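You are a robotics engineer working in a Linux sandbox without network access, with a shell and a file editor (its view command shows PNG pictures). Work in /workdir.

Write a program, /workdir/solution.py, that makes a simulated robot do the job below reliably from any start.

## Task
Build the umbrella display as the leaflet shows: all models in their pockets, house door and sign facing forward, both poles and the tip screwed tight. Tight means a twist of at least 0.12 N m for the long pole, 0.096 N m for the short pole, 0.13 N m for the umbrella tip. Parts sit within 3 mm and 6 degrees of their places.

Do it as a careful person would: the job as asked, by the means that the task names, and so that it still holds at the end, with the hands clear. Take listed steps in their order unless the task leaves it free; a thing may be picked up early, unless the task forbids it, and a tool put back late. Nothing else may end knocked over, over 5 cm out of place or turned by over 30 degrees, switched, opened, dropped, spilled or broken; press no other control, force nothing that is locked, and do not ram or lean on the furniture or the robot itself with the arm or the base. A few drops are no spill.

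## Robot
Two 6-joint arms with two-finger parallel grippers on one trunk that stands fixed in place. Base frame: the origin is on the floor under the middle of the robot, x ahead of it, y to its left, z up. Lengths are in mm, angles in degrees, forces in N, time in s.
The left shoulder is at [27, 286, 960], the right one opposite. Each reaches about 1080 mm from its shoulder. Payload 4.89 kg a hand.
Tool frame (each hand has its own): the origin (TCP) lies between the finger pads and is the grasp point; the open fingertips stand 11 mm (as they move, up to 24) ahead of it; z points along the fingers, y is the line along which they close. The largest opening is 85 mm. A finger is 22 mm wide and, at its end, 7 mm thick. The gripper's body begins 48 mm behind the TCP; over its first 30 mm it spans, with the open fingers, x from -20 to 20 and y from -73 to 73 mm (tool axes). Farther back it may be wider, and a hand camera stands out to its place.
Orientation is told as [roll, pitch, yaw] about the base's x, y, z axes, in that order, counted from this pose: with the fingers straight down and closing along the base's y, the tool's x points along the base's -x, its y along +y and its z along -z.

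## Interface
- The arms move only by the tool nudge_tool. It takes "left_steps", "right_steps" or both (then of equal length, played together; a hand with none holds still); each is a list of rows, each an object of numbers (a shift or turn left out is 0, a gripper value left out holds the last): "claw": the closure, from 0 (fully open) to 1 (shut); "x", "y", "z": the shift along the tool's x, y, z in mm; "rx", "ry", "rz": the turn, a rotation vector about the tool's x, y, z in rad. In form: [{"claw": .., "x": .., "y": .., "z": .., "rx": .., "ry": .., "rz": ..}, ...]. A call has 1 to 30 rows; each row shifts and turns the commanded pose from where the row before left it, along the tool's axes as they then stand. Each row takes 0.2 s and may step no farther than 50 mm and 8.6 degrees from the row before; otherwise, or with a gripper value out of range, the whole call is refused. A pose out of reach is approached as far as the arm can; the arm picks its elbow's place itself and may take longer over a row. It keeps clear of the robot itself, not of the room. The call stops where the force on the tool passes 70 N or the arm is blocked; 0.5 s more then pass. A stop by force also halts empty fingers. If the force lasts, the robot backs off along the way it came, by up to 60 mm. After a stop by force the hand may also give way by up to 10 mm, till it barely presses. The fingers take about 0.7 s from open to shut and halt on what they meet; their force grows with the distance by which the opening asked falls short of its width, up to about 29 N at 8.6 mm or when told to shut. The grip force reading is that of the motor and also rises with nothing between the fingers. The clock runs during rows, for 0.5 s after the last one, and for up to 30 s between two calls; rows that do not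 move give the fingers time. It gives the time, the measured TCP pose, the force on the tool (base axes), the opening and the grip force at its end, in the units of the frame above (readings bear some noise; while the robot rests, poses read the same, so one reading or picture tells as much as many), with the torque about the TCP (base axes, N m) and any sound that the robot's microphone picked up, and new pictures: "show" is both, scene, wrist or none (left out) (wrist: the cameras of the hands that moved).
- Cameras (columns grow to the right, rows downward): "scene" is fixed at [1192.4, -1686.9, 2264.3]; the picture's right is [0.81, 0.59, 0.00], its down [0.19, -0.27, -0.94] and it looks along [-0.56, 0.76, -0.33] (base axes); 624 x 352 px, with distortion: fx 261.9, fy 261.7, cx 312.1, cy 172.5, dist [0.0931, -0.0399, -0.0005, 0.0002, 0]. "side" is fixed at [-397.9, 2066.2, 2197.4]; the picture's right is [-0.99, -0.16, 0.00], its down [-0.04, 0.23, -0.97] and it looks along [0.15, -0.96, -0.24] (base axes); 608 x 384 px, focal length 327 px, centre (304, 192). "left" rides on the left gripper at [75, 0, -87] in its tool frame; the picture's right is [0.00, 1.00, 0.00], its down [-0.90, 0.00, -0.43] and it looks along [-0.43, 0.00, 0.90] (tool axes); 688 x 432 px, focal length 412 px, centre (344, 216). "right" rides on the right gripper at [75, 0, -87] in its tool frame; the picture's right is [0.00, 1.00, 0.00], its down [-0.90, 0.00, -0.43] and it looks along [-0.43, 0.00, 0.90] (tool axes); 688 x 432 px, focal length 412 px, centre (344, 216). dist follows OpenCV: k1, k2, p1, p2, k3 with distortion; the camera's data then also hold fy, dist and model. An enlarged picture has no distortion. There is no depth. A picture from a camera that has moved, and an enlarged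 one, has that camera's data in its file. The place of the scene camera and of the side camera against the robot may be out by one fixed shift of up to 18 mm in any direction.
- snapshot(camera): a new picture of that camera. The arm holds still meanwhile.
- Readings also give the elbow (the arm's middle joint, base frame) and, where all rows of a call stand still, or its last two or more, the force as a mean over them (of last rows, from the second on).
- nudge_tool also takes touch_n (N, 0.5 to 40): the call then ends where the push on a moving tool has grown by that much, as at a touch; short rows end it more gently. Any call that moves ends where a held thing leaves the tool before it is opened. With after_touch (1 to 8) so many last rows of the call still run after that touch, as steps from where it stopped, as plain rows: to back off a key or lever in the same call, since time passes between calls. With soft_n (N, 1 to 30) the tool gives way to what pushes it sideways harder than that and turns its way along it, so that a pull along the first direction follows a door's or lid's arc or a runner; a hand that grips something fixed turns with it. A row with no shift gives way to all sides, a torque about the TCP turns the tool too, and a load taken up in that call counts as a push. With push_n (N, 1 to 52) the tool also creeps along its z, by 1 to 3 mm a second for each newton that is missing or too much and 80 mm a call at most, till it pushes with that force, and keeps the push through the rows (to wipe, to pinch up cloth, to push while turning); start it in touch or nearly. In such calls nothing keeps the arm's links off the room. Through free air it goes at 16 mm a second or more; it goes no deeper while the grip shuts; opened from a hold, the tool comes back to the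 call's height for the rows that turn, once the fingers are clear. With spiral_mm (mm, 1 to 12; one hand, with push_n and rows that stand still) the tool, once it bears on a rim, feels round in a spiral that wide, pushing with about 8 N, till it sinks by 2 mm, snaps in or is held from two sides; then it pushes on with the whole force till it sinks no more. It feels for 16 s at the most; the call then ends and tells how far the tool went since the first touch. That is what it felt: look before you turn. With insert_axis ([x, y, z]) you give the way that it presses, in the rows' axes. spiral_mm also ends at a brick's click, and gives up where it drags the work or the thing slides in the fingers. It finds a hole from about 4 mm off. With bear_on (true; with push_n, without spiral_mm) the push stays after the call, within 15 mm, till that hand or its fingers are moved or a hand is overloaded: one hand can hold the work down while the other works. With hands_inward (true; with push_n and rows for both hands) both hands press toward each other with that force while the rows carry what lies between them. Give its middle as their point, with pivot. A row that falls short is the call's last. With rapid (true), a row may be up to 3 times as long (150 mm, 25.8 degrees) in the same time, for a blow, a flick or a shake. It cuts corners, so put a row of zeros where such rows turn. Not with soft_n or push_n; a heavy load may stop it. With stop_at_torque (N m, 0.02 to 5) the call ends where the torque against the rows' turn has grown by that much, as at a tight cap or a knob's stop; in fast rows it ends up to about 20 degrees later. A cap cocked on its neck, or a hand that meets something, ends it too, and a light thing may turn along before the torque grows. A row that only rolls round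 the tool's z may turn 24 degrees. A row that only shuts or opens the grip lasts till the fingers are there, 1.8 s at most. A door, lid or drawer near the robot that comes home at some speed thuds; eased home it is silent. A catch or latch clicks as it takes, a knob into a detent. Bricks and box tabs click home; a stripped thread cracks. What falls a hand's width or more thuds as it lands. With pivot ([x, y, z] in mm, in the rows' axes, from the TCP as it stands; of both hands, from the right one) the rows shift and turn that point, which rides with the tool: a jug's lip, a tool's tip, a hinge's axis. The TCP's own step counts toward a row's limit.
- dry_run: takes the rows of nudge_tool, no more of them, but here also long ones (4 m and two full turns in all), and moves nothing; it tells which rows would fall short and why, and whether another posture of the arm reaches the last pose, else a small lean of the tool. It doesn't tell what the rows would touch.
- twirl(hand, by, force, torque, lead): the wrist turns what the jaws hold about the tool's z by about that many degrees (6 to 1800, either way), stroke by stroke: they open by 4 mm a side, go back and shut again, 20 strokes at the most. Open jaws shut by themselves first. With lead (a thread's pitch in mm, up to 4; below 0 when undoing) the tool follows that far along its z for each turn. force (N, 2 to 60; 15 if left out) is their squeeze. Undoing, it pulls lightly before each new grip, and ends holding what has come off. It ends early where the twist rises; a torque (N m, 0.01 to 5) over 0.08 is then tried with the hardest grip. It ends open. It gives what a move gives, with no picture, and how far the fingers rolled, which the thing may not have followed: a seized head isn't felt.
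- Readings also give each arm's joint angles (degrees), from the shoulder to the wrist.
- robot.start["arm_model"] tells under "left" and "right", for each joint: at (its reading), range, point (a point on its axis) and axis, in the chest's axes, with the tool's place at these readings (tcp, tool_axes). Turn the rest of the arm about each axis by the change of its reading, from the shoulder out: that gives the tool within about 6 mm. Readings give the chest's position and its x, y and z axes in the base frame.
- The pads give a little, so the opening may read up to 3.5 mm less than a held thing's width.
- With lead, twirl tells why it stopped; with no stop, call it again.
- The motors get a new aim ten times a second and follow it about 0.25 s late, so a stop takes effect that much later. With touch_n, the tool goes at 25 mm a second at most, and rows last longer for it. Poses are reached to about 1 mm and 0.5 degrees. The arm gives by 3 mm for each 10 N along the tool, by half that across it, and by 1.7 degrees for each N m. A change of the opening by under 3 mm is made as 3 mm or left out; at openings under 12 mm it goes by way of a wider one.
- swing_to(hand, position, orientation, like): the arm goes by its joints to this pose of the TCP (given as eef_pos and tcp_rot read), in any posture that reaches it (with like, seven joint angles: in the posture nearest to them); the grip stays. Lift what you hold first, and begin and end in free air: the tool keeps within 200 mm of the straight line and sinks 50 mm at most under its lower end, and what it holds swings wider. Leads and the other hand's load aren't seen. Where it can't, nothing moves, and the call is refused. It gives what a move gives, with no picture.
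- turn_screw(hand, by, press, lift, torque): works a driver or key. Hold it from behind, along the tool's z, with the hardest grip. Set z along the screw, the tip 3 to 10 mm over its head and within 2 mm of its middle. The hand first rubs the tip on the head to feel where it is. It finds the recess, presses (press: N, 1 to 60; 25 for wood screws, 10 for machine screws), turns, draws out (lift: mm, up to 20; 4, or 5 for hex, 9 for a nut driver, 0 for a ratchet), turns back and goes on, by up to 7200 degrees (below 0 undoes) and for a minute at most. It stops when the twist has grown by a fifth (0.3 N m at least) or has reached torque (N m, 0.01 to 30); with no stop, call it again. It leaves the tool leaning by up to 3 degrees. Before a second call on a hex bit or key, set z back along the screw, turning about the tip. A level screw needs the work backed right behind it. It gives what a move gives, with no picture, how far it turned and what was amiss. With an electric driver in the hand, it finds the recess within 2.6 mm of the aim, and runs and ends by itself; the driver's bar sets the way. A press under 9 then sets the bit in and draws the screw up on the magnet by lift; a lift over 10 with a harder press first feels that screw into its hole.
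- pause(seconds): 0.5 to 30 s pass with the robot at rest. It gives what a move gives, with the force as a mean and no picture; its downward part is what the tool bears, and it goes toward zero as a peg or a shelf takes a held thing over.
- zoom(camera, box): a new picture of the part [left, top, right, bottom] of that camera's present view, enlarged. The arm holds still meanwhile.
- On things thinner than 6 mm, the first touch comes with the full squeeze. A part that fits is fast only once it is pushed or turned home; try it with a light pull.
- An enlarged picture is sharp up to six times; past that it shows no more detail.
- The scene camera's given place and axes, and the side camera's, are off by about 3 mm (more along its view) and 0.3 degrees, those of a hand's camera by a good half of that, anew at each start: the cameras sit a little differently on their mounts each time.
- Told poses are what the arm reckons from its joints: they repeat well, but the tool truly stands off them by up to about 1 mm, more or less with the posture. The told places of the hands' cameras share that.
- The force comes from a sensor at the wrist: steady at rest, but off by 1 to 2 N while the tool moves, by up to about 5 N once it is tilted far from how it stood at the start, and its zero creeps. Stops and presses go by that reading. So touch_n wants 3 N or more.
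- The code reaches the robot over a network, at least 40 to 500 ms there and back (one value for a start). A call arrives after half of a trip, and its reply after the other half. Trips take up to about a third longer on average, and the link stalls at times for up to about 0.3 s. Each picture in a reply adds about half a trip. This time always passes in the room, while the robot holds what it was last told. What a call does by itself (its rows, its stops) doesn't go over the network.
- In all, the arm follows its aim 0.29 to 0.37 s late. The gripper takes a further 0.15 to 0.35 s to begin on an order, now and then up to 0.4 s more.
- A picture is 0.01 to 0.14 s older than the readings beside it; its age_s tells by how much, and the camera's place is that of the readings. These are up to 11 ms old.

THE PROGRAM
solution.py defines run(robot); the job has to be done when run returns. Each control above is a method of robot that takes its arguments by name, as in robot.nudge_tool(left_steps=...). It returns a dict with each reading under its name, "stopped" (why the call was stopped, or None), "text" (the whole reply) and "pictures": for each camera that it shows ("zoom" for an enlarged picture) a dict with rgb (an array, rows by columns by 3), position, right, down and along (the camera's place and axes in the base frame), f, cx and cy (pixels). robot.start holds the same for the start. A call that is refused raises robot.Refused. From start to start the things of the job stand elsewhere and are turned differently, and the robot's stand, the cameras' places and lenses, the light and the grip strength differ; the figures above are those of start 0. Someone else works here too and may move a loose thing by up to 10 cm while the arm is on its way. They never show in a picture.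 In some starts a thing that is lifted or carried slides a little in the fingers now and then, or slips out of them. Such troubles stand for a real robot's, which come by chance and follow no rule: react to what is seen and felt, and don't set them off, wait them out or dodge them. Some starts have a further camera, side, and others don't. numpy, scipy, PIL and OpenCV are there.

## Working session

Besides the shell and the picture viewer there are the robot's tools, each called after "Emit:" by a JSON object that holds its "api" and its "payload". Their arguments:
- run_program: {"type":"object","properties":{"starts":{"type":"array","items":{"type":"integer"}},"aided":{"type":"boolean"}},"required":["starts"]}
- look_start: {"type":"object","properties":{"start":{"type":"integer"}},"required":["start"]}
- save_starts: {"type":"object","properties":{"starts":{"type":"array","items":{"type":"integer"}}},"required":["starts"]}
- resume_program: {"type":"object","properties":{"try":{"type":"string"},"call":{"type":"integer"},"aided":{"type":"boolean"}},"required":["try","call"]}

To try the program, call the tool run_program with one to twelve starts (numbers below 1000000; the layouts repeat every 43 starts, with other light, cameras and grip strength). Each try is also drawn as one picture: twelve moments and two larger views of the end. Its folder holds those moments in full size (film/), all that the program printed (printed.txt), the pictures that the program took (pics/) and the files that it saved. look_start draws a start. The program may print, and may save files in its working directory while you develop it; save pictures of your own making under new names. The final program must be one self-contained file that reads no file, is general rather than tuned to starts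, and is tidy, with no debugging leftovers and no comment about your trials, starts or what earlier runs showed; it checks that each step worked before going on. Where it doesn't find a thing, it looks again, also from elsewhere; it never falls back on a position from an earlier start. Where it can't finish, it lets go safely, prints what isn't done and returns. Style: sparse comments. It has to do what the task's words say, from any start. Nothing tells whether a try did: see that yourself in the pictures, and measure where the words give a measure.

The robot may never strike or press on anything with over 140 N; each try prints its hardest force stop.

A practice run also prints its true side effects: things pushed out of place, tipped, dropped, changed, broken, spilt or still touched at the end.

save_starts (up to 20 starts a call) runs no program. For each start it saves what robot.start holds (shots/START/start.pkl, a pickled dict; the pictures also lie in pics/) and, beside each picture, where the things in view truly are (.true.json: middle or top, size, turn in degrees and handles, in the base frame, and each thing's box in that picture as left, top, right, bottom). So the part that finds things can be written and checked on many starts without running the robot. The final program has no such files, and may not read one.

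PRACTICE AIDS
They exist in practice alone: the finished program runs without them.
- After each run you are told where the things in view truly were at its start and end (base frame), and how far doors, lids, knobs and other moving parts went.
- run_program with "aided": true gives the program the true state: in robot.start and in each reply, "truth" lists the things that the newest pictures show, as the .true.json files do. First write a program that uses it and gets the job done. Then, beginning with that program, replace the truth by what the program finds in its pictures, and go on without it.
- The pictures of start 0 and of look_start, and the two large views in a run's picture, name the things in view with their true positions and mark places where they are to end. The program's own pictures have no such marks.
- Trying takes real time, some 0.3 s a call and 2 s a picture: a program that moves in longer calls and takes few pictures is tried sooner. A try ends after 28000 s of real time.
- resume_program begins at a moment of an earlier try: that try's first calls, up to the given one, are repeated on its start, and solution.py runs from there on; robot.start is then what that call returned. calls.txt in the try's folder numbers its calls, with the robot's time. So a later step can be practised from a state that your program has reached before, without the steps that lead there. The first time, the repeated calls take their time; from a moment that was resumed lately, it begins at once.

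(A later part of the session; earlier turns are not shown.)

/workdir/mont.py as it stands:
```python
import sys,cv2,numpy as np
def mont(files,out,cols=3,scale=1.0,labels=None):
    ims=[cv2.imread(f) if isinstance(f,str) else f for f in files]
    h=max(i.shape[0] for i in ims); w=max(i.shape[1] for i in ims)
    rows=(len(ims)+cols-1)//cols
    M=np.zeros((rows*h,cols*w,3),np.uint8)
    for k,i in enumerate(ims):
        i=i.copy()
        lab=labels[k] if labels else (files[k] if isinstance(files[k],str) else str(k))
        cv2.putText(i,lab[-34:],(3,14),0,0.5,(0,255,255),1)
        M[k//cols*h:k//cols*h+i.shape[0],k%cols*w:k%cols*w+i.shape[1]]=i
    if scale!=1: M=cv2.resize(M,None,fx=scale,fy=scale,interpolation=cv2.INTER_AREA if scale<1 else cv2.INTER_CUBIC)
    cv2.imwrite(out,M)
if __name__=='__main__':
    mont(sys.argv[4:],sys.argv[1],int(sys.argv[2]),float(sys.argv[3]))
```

View /tmp/m1.png

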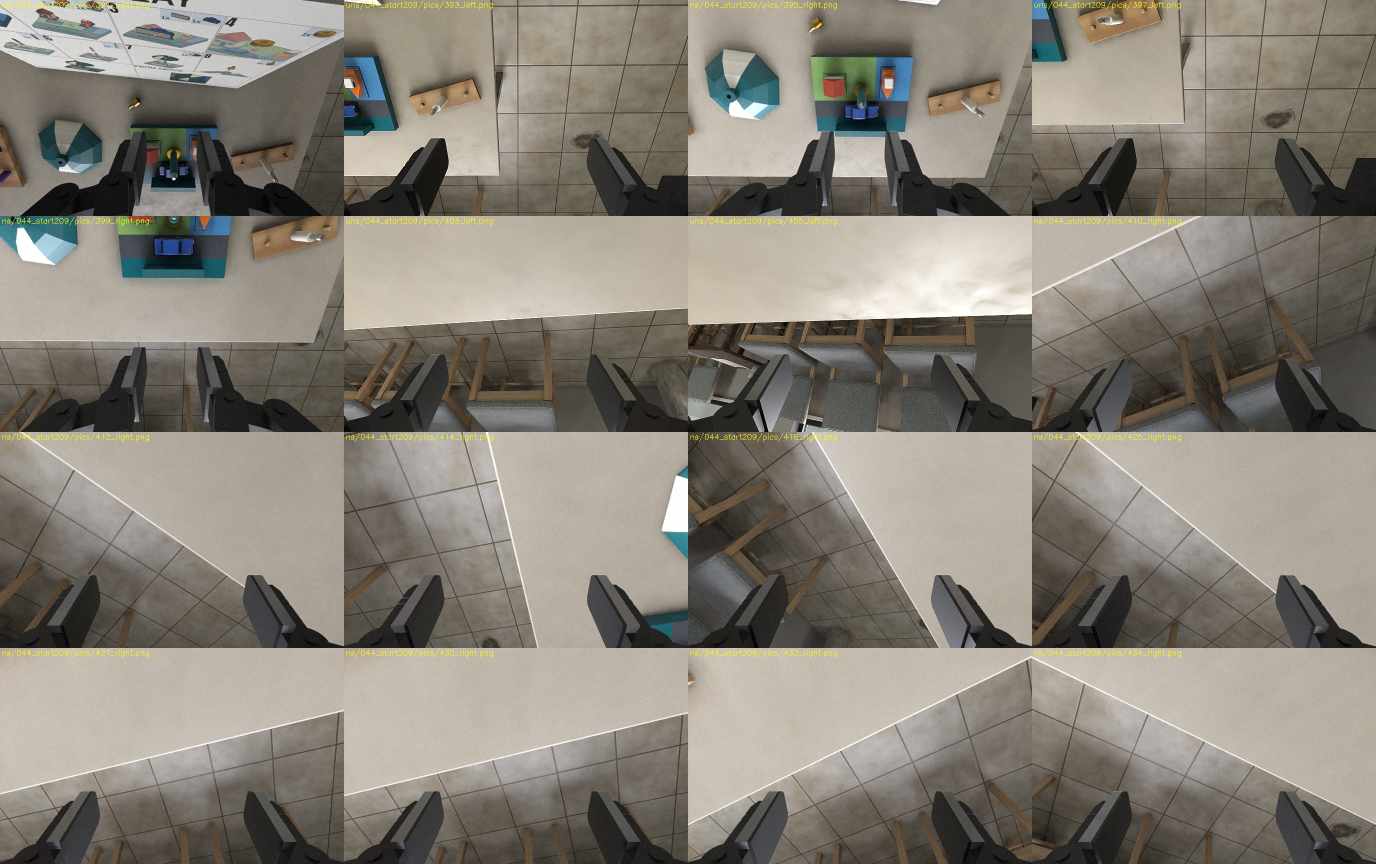

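View /tmp/m2.png

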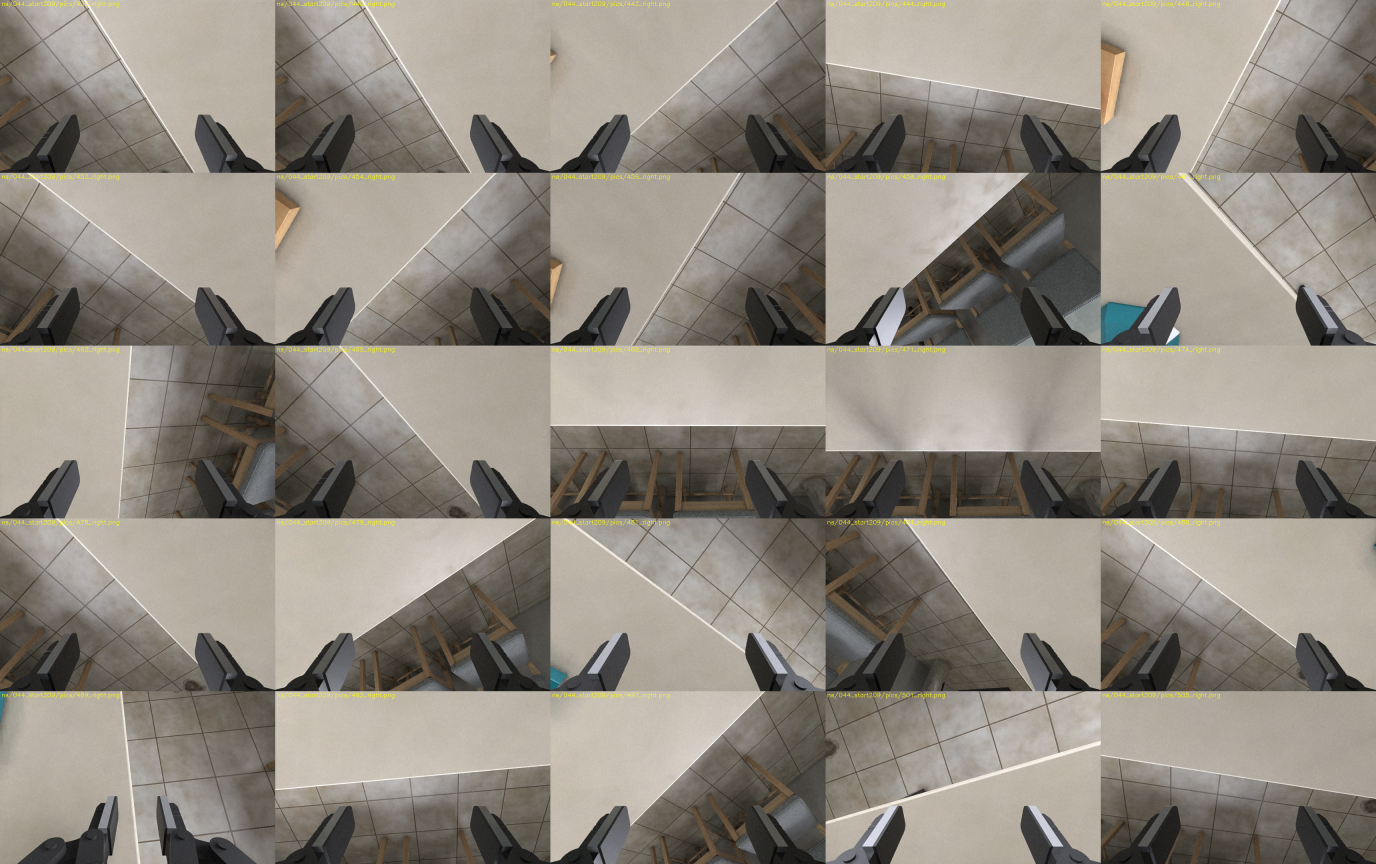

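```bash
cd /workdir; cat src/c_vision.py; ls dev; cat dev/t_lost.py | head -60
```

```text
# ---------------------------------------------------------------- pictures

TABLE_TINT = np.array([1.08, 1.0, 0.87])
SIDE = 2  # pixels from an edge to where the paints on its two sides are read


def band(values, span, soft):
    return np.clip(np.minimum(values - span[0], span[1] - values) / soft + 0.5, 0, 1)


class View:
    def __init__(self, picture, arm):
        axes = Rotation.from_matrix(np.column_stack([picture[k] for k in ('right', 'down', 'along')])).as_matrix()
        self.told = pose(picture['position'], axes)
        self.f, self.middle = picture['f'], np.array([picture['cx'], picture['cy']]) - 0.5
        self.rgb, self.arm, self.tool = picture['rgb'], arm, arm.at
        self.size = np.array(self.rgb.shape[1::-1])
        self.fingers = (fingers(round(min(arm.width, 85))), arm.at)

    @property
    def lens(self):
        return self.told @ self.arm.lens_fix

    @cached_property
    def colour(self):
        return cv2.GaussianBlur((self.rgb * (TABLE_TINT / self.arm.table_colour)).astype(np.float32), (0, 0), 0.7)

    @cached_property
    def paints(self):
        """For each paint, how well each pixel fits it, from 0 to 1."""
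        hue, saturation, value = cv2.split(cv2.cvtColor(self.colour, cv2.COLOR_RGB2HSV))
        hue[hue > 320] -= 360
        return np.array([band(hue, h, 4) * band(saturation, s, 0.08) * band(value, v, 0.15)
                         for h, s, v in PAINTS.values()], np.float16)

    @cached_property
    def contrast(self):
        slope = np.dstack([cv2.Sobel(self.colour, -1, *d) for d in ((0, 1), (1, 0))])
        slope = norm(slope) / 4
        return cv2.dilate(slope / (slope + 0.12), np.ones((3, 3)))

    def project(self, points):
        p = apply(inv(self.lens), points)
        return p[..., :2] / np.maximum(p[..., 2:], 1) * self.f + self.middle

    def rays(self, pixels):
        d = np.column_stack([(pixels - self.middle) / self.f, np.ones(len(pixels))]) @ self.lens[:3, :3].T
        return d / norm(d)[:, None]

    def cast(self, pixels, scene):
        return cast(self.lens[:3, 3], self.rays(pixels), [*scene, self.fingers])

    def unexplained(self, pixels, scene):
        """How ill the paints of the scene fit these pixels, from 0 to 1."""
        paint = self.cast(pixels, scene)[1]
        return 1 - self.paints[(paint, *self.index(pixels))].astype(float) * ((paint >= 0) & (paint != WHITE))

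    def on_level(self, pixel, z):
        eye, ray = self.lens[:3, 3], self.rays(np.array([pixel]))[0]
        return eye + ray * (z - eye[2]) / min(ray[2], -1e-6)

    def scale(self, point):
        """Pixels to the millimetre."""
        return self.f / max(apply(inv(self.lens), point)[2], 1)

    def inside(self, pixels, margin=0):
        return np.all((pixels >= margin) & (pixels <= self.size - 1 - margin), axis=-1)

    def index(self, pixels):
        p = np.clip(np.rint(pixels), 0, self.size - 1).astype(int)
        return p[..., 1], p[..., 0]


def outline(view, own, others):
    """Points on the visible edges of own, their normals in the picture and the paints on both sides."""
    eye, ends = view.lens[:3, 3], []
    for model, T in own:
        a, _, n1, n2 = model.edges.transpose(1, 0, 2)
        look = apply(inv(T), eye) - a
        front1, front2 = (look * n1).sum(1) > 0, (look * n2).sum(1) > 0
        ends.append(apply(T, model.edges[(front1 != front2) | (front1 & ((n1 * n2).sum(1) < 0.75)), :2]))
    ends = np.vstack(ends)
    along = np.diff(view.project(ends), axis=1)[:, 0]
    length = np.clip(norm(along), 1e-6, 700)
    total = np.cumsum(length)
    at = np.arange(1, total[-1], np.clip(total[-1] / 700, 2, 12))
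    i = np.searchsorted(total, at)
    points = ends[i, 1] + (ends[i, 0] - ends[i, 1]) * ((total[i] - at) / length[i])[:, None]
    normals = along[i, ::-1] * (1, -1) / np.maximum(norm(along[i]), 1e-6)[:, None]
    pixels = view.project(points)
    seen = np.flatnonzero(view.inside(pixels, 4))
    seen = seen[view.cast(pixels[seen], own + others)[0] > norm(points[seen] - eye) - 0.25]
    points, normals, pixels = points[seen], normals[seen], pixels[seen]
    sides = [view.cast(pixels + s * normals, own + others) for s in (-SIDE, SIDE)]
    free = np.all([owner != len(own + others) for _, _, owner in sides], axis=0)
    return points[free], normals[free], np.array([paint[free] for _, paint, _ in sides])


def edges(view, pixels, normals, paints, reach):
    """How far along each normal, within reach pixels, the picture has an edge between these paints, and how clearly."""
    if not len(pixels):
        return np.zeros((2, 0))
    k, distinct = 2 * SIDE, paints[0] != paints[1]
    steps = np.arange(-round(2 * reach) - k, round(2 * reach) + k + 1) / 2
    grid = (pixels[:, None] + steps[:, None] * normals[:, None]).astype(np.float32)
    colours = cv2.remap(view.colour, grid, None, cv2.INTER_LINEAR, borderMode=cv2.BORDER_REPLICATE)
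    slope = np.pad(norm(colours[:, 4:] - colours[:, :-4]), ((0, 0), (2, 2)))
    before, here, after = slope[:, k - 1:-k - 1], slope[:, k:-k], slope[:, k + 1:1 - k]
    faint = 0.04 + 0.04 * np.minimum(colours[:, k:-k].max(2), 1)
    clear = here ** 2 / (here ** 2 + faint ** 2) * (here > before) * (here >= after)
    rows, columns = view.index(grid)
    dark = 0.7 * band(colours.max(2), (-9, 0.25), 0.15)
    first, second = np.s_[:, :-2 * k], np.s_[:, 2 * k:]
    for paint, near, far in ((paints[0], first, second), (paints[1], second, first)):
        like = view.paints[paint[:, None], rows, columns].astype(np.float32)
        clear *= np.where(paint[:, None] >= 0, np.maximum(0.15 + 0.85 * like, dark)[near], 1)
        clear *= np.where(((paint >= 0) & distinct)[:, None], 1 - 0.6 * like[far], 1)
    i, j = np.arange(len(pixels)), (clear * (1 - 0.5 * (steps[k:-k] / (reach + 0.5)) ** 2)).argmax(1)
    bend = np.minimum(before[i, j] - 2 * here[i, j] + after[i, j], -1e-6)
    return steps[k:-k][j] + np.clip((before[i, j] - after[i, j]) / bend / 4, -0.3, 0.3), clear[i, j]


def trace(view, own, others, reach):
    """Outline points, their normals, where the picture has that edge along each normal, how clearly,
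    and whether the paint changes there."""
    points, normals, paints = outline(view, own, others)
    pixels, distinct = view.project(points), paints[0] != paints[1]
    scale = view.scale(apply(own[0][1], own[0][0].centre))
    offset, clear = edges(view, pixels, normals, paints, np.clip(reach * scale, 1.5, 40))
    return points, normals, (pixels * normals).sum(1) + offset, clear, distinct


def stayed(before, after, model, hold):
    """The share of a load's crosswise edges that two views from the same hand show at the same pixels."""
    points, normals, paints = outline(before, [(model, before.tool @ hold)], [])
    (was, clear), (now, still) = (edges(v, before.project(points), normals, 0 * paints - 1, 3) for v in (before, after))
    weight = normals[:, 1] ** 2 * (clear > 0.5)
    return weight @ ((abs(now - was) < 0.8) & (still > 0.25)) / max(weight.sum(), 1)


def align(views, own, others, frame, spread, reaches=(4, 2, 1, 0.6), arm=None):
    """The rigid move that lays own on its edges in the views; spread is its likely size along and about
    the axes of frame (mm, degrees). With arm, the mounting of that arm's camera is solved for as well."""
    stiffness = 1 / np.r_[spread[:3], np.radians(spread[3:]), [2.5] * 3, [0.006] * 3] ** 2
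    state = np.r_[np.zeros(6), untwist(arm.lens_fix) if arm else np.zeros(6)]
    move = np.eye(4)
    for reach in reaches:
        traces = [trace(view, [(model, move @ T) for model, T in own], others, reach) for view in views]
        traces = [(view, apply(inv(move), points), normals, target, clear * np.where(distinct, 1, 0.5 * (reach <= 2)))
                  for view, (points, normals, target, clear, distinct) in zip(views, traces) if len(points) > 8]
        for _ in range(4):
            H, g = np.diag(stiffness), -stiffness * state
            for view, points, normals, target, weight in traces:
                world = apply(move, points)
                p = apply(inv(view.lens), world)
                size = p[:, 2] / view.f
                error = (target - (view.project(world) * normals).sum(1)) * size
                across = np.column_stack([normals, -(normals * p[:, :2]).sum(1) / p[:, 2]])
                local = across @ view.lens[:3, :3].T @ frame[:3, :3]
                lever = apply(inv(frame), world) - state[:3]
                J = np.hstack([local, np.cross(lever, local), -across, -np.cross(p, across)])
                J[:, 6:] *= view.arm is arm
                w = weight / (1 + (error / np.maximum(reach / 3, 0.5 * size)) ** 2) ** 2
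                w = w / (0.2 ** 2 + (0.4 * size) ** 2) * min(1, 60 / len(w))
                H, g = H + J.T @ (w[:, None] * J), g + J.T @ (w * error)
            state = state + np.linalg.solve(H, g)
            move = frame @ twist(state[:6]) @ inv(frame)
            if arm:
                arm.lens_fix = twist(state[6:])
    return move


def window(view, model, T, cells):
    """A square grid of pixels round the model."""
    centre = apply(T, model.centre)
    step = 2.3 * model.radius * view.scale(centre) / cells
    grid = np.dstack(np.meshgrid(*[np.arange(cells) - (cells - 1) / 2] * 2)).reshape(-1, 2)
    return view.project(centre) + grid * step, step


def agreement(views, model, T, others):
    """How well the views bear out the model at T, from 0 to 1, and how many views' worth of it they show."""
    colour, found, sought, shown = np.zeros((2, len(PAINTS))), 0.0, 1e-6, 0.0
    for view in views:
        pixels, _ = window(view, model, T, 56)
        whole = (cast(view.lens[:3, 3], view.rays(pixels), [(model, T)])[2] == 0).sum()
        pixels = pixels[view.inside(pixels)]
        _, paint, owner = view.cast(pixels, [(model, T)] + others)
        pixels, paint = pixels[owner == 0], paint[owner == 0]
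        if len(pixels) < 0.15 * whole + 1:
            continue
        shown += len(pixels) / whole
        colour += [np.bincount(paint, w, len(PAINTS)) for w in (view.paints[(paint, *view.index(pixels))], None)]
        points, normals, target, clear, distinct = trace(view, [(model, T)], others, 1.2)
        near = abs(target - (view.project(points) * normals).sum(1)) < 0.7 + 0.5 * view.scale(apply(T, model.centre))
        weight = np.where(distinct, 1, 0.25)
        found += weight @ (near & (clear > np.where(distinct, 0.12, 0.3)))
        sought += weight.sum()
    share = np.sqrt(colour[1])
    return (colour[0] / np.maximum(share, 1)).sum() / max(share.sum(), 1) * found / sought, shown


def novelty(views, model, T, others):
    """The share of the model's pixels that fit its paints but not those of the things behind it."""
    fresh = [np.zeros(1)]
    for view in views:
        pixels, _ = window(view, model, T, 40)
        pixels = pixels[view.inside(pixels)]
        _, paint, owner = view.cast(pixels, [(model, T)] + others)
        pixels, paint = pixels[owner == 0], paint[owner == 0]
        fresh.append(view.paints[(paint, *view.index(pixels))] * view.unexplained(pixels, others))
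    return np.concatenate(fresh).mean()
calls.py
collect.py
colours.pkl
core.py
crop.py
debug.py
dims.json
dims.py
drops.py
e_pole.py
e_tip.py
e_tip2.py
e_tip3.py
e_tip4.py
ed.py
lib.py
models0.py
ov.py
p1.py
p2.py
p3.py
p4.py
p5.py
replay.py
stats.py
t_aim.py
t_axis.py
t_cal.py
t_close.py
t_crop.py
t_drag.py
t_drag2.py
t_drag3.py
t_ends.py
t_fall.py
t_h.py
t_h2.py
t_h3.py
t_lost.py
t_low.py
t_mask.py
t_paint.py
t_peck.py
t_plan.py
t_seat.py
t_show.py
t_slips.py
t_stud.py
t_survey.py
t_sv.py
tools.py
twirls.py
views.py
x_drag.py
x_drop.py
x_shade.py
x_sq.py
x_yaw.py
# t_lost.py run part calls... : search for the part in these views, with the scene as truth/holds give it
exec(open('dev/views.py').read())
def scene_at(R, call):
    J = Job(R.fake); holds = pickle.load(open(R.run + '/holds.pkl', 'rb'))
    later = [h for h in holds if h[1] >= call] or holds[-1:]
    for n, T in later[0][5]:
        next(t for t in J.things if t.name == n).pose = T
    return J
if __name__ == '__main__':
    R = Run('runs/' + sys.argv[1]); name = sys.argv[2]
    for a in sys.argv[3:]:
        cs = [int(c) for c in a.split('-')]; cs = [c for c in range(cs[0], cs[-1] + 1) if R.rec[c][0] == 'snapshot']
        if not cs: continue
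        J = scene_at(R, cs[0]); p = next(t for t in J.parts if t.name == name); vs = [R.view(c) for c in cs]
        x = next((v.truth[NAME.get(name, name)] for v in vs if NAME.get(name, name) in v.truth), None)
        if not x: print(a, 'not in view'); continue
        p.pose = None; J.current = p; t0 = time.time(); s = J.find(p, vs, 0)
        print(a, len(vs), '%.2f' % s, None if p.pose is None else ((apply(p.pose, p.model.centre) - x['centre']).round(1), round(math.degrees(math.acos(p.pose[2, 2]))), x['tilt']), '%.1fs' % (time.time() - t0))
```

```bash
cd /workdir; cat runs/044_start126/printed.txt; wc -l runs/044_start126/calls.txt; grep twirl runs/044_start126/calls.txt; ls runs/044_start126/pics/*.png | sed 's/.*\///;s/.png//' | tr '\n' ' '
```

```text
sign: stopped in row 5 (left hand): the held thing left the tool; the commanded pose is now the measured one
canopy: stopped in row 5 (left hand): the held thing left the tool; the commanded pose is now the measured one
tip: no hand can take the tip
tip: no hand can take the tip
tip: no hand can take the tip
tip: no hand can take the tip
tip: the fingers did not shut on the tip as they should
tip: no hand can take the tip
tip: no hand can take the tip
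tip: the tip was not found
tip: the tip was not found
tip: the tip was not found
Not done: tip
882 runs/044_start126/calls.txt
315 758.0 s twirl
316 802.9 s twirl
364 954.5 s twirl
365 998.9 s twirl
000_left 000_right 000_scene 000_side 002_left 005_right 007_left 009_right 012_left 014_right 016_left 019_right 024_left 026_left 029_left 031_left 034_left 036_left 039_left 042_left 046_left 049_left 059_left 063_left 066_left 075_left 078_left 081_left 083_left 088_left 091_left 099_left 102_left 106_left 116_left 118_left 121_left 123_left 128_left 131_left 136_left 143_left 145_left 156_left 158_left 162_left 165_left 171_left 176_left 183_left 186_left 189_left 192_left 197_left 201_left 204_left 217_left 219_left 221_left 224_left 227_left 230_left 234_left 237_left 241_left 250_left 253_left 255_left 259_left 263_left 266_left 270_left 274_left 277_left 287_left 291_left 293_left 296_left 301_right 303_right 305_right 307_right 309_right 311_right 313_right 315_right 318_right 322_right 327_right 330_right 333_right 344_left 346_left 349_left 363_left 365_left 367_left 370_left 373_left 376_left 380_left 383_left 386_left 397_left 399_left 402_left 416_left 418_left 420_left 423_left 425_left 427_left 429_left 432_left 435_left 437_left 444_left 446_left 449_left 452_left 460_left 463_left 467_left 473_left 479_left 481_left 483_left 485_left 487_left 489_left 491_left 493_right 495_left 497_right 499_left 501_right 503_left 505_right 510_right 512_right 515_right 517_right 520_right 522_right 525_right 527_right 532_left 534_left 537_left 540_left 548_left 551_left 558_left 560_left 562_left 564_left 576_left 578_left 589_left 592_left 603_left 605_left 617_left 619_left 630_left 632_left 642_left 644_left 653_left 655_left 667_left 669_left 680_left 682_left 691_left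 693_left 699_right 702_right 712_left 714_left 725_right 728_right 731_right 742_right 744_right 747_right 753_left 755_left 758_left 761_left 767_left 770_left 774_left 780_left 785_left 787_left 789_left 791_left 794_left 796_left 800_right 802_right 805_left 807_left 810_right 812_right 814_left 816_right 818_left 820_right 822_left 824_right 826_left 828_right 831_left 833_right 835_left 837_right 839_left 841_right 843_left 845_right 847_left 849_right 851_left 853_right 855_left 857_right 859_left 861_right 863_left 865_right 867_left 869_right 871_left 873_right 875_left 877_right 879_left 881_right 883_left 885_right 887_left 889_right 891_left 893_right 896_left 898_right 900_left 902_right 904_left 906_right 908_left 910_right 912_left 914_right 916_left 918_right 920_left 922_right 924_left 926_right 928_left 930_right 932_left 934_right 937_left 939_left 941_left 
```

```bash
cd /workdir; P=runs/044_start126/pics; python mont.py /tmp/m1.png 5 0.4 $(ls $P/*.png | awk -F/ '{n=substr($4,1,3)+0; if (n>=423 && n<=540) print}' | head -40);  python mont.py /tmp/m2.png 5 0.4 $(ls $P/*.png | awk -F/ '{n=substr($4,1,3)+0; if (n>=541 && n<=800) print}' | head -45)
```

```text
(no output)
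```

View /tmp/m1.png

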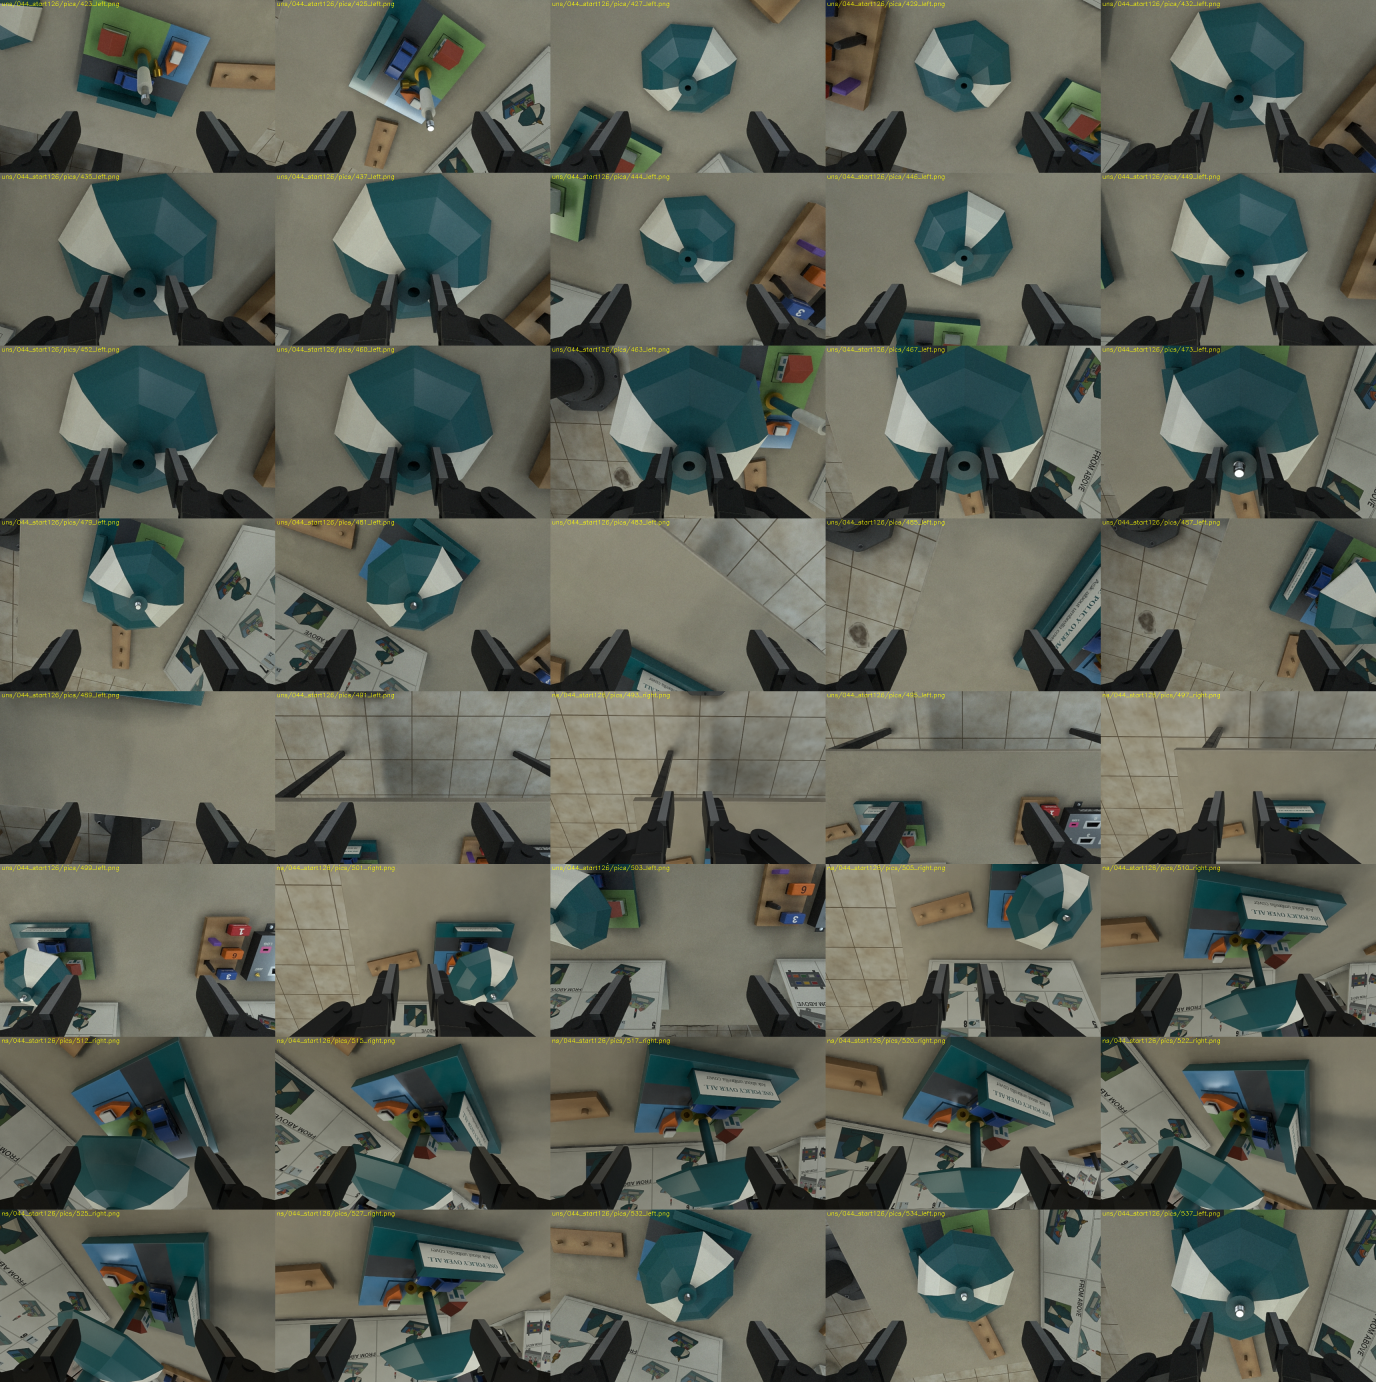

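View /tmp/m2.png

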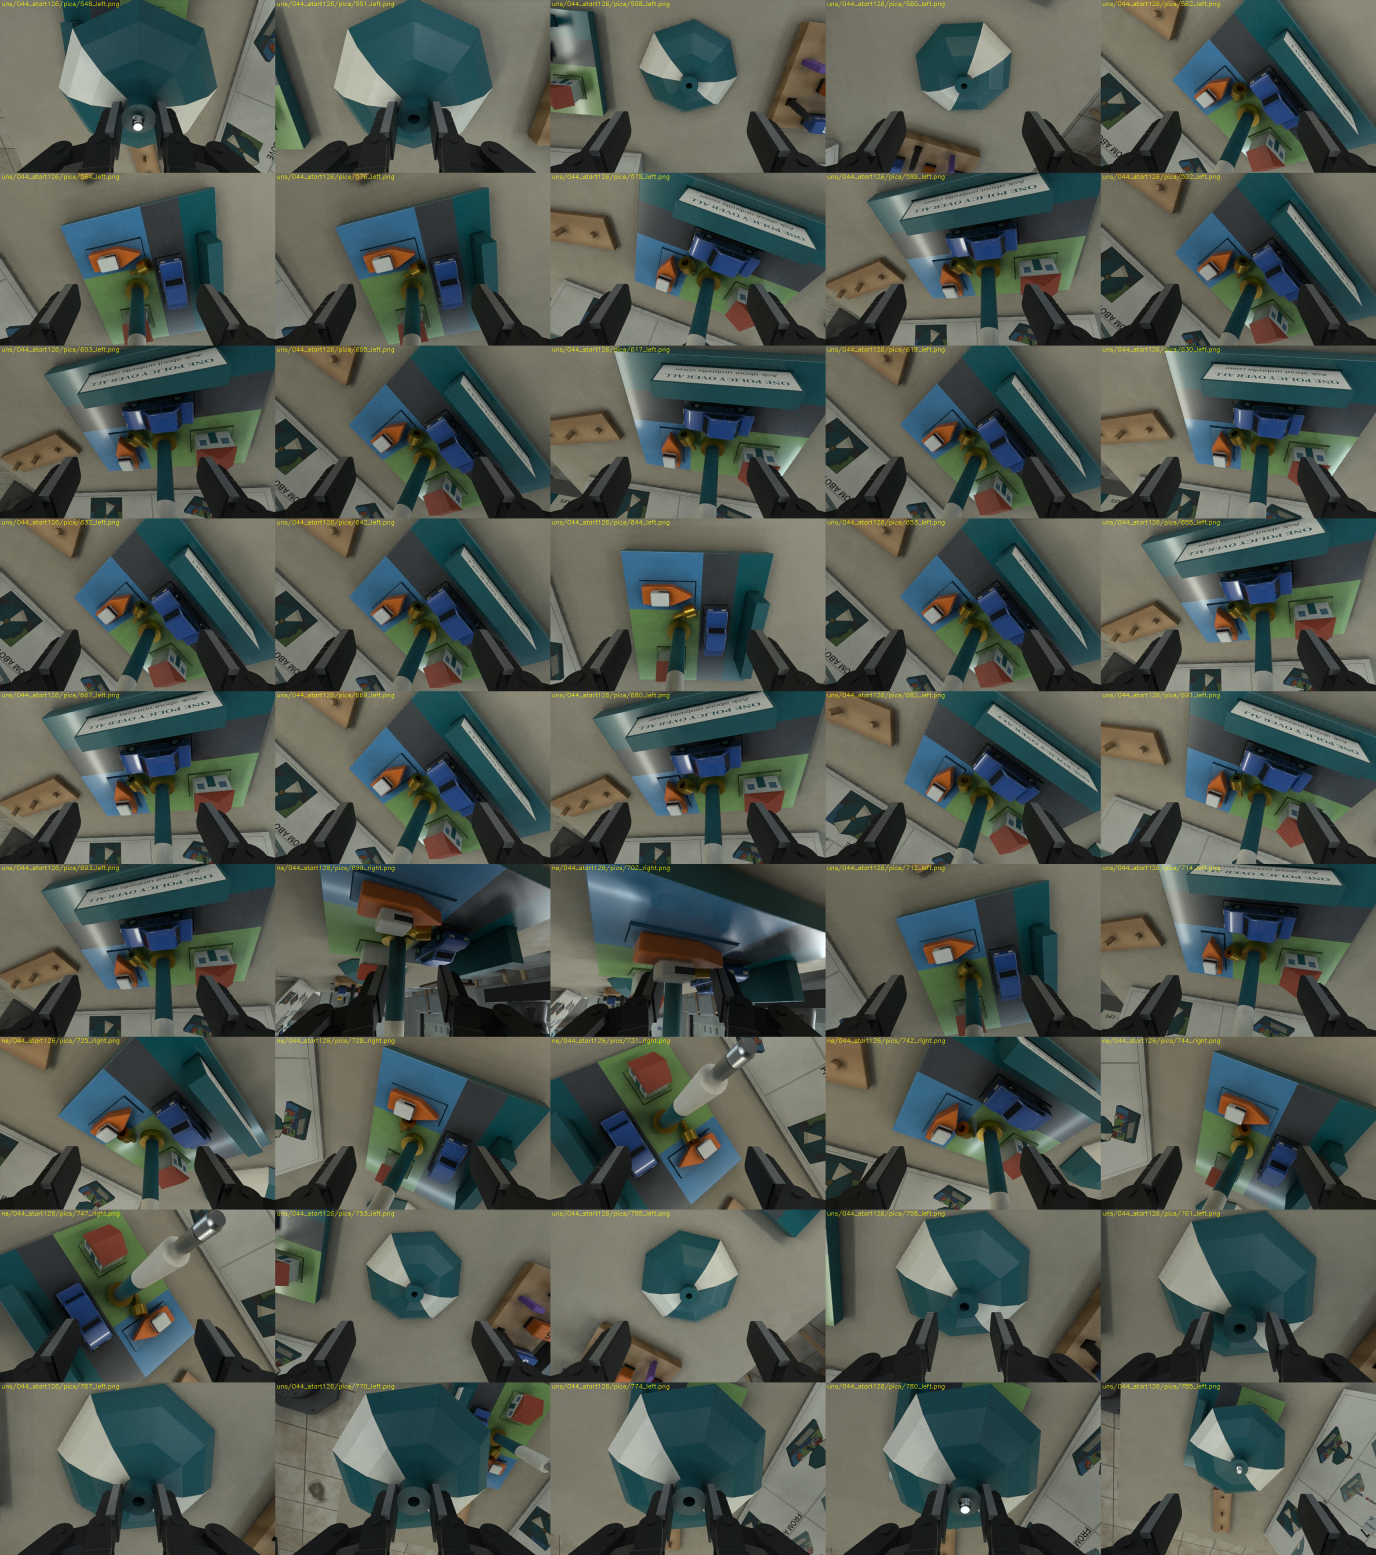

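```bash
cd /workdir; P=runs/044_start126/pics; python mont.py /tmp/m1.png 4 0.5 $(ls $P/*.png | awk -F/ '{n=substr($4,1,3)+0; if (n>=217 && n<=296) print}' | head -24)
```

```text
(no output)
```

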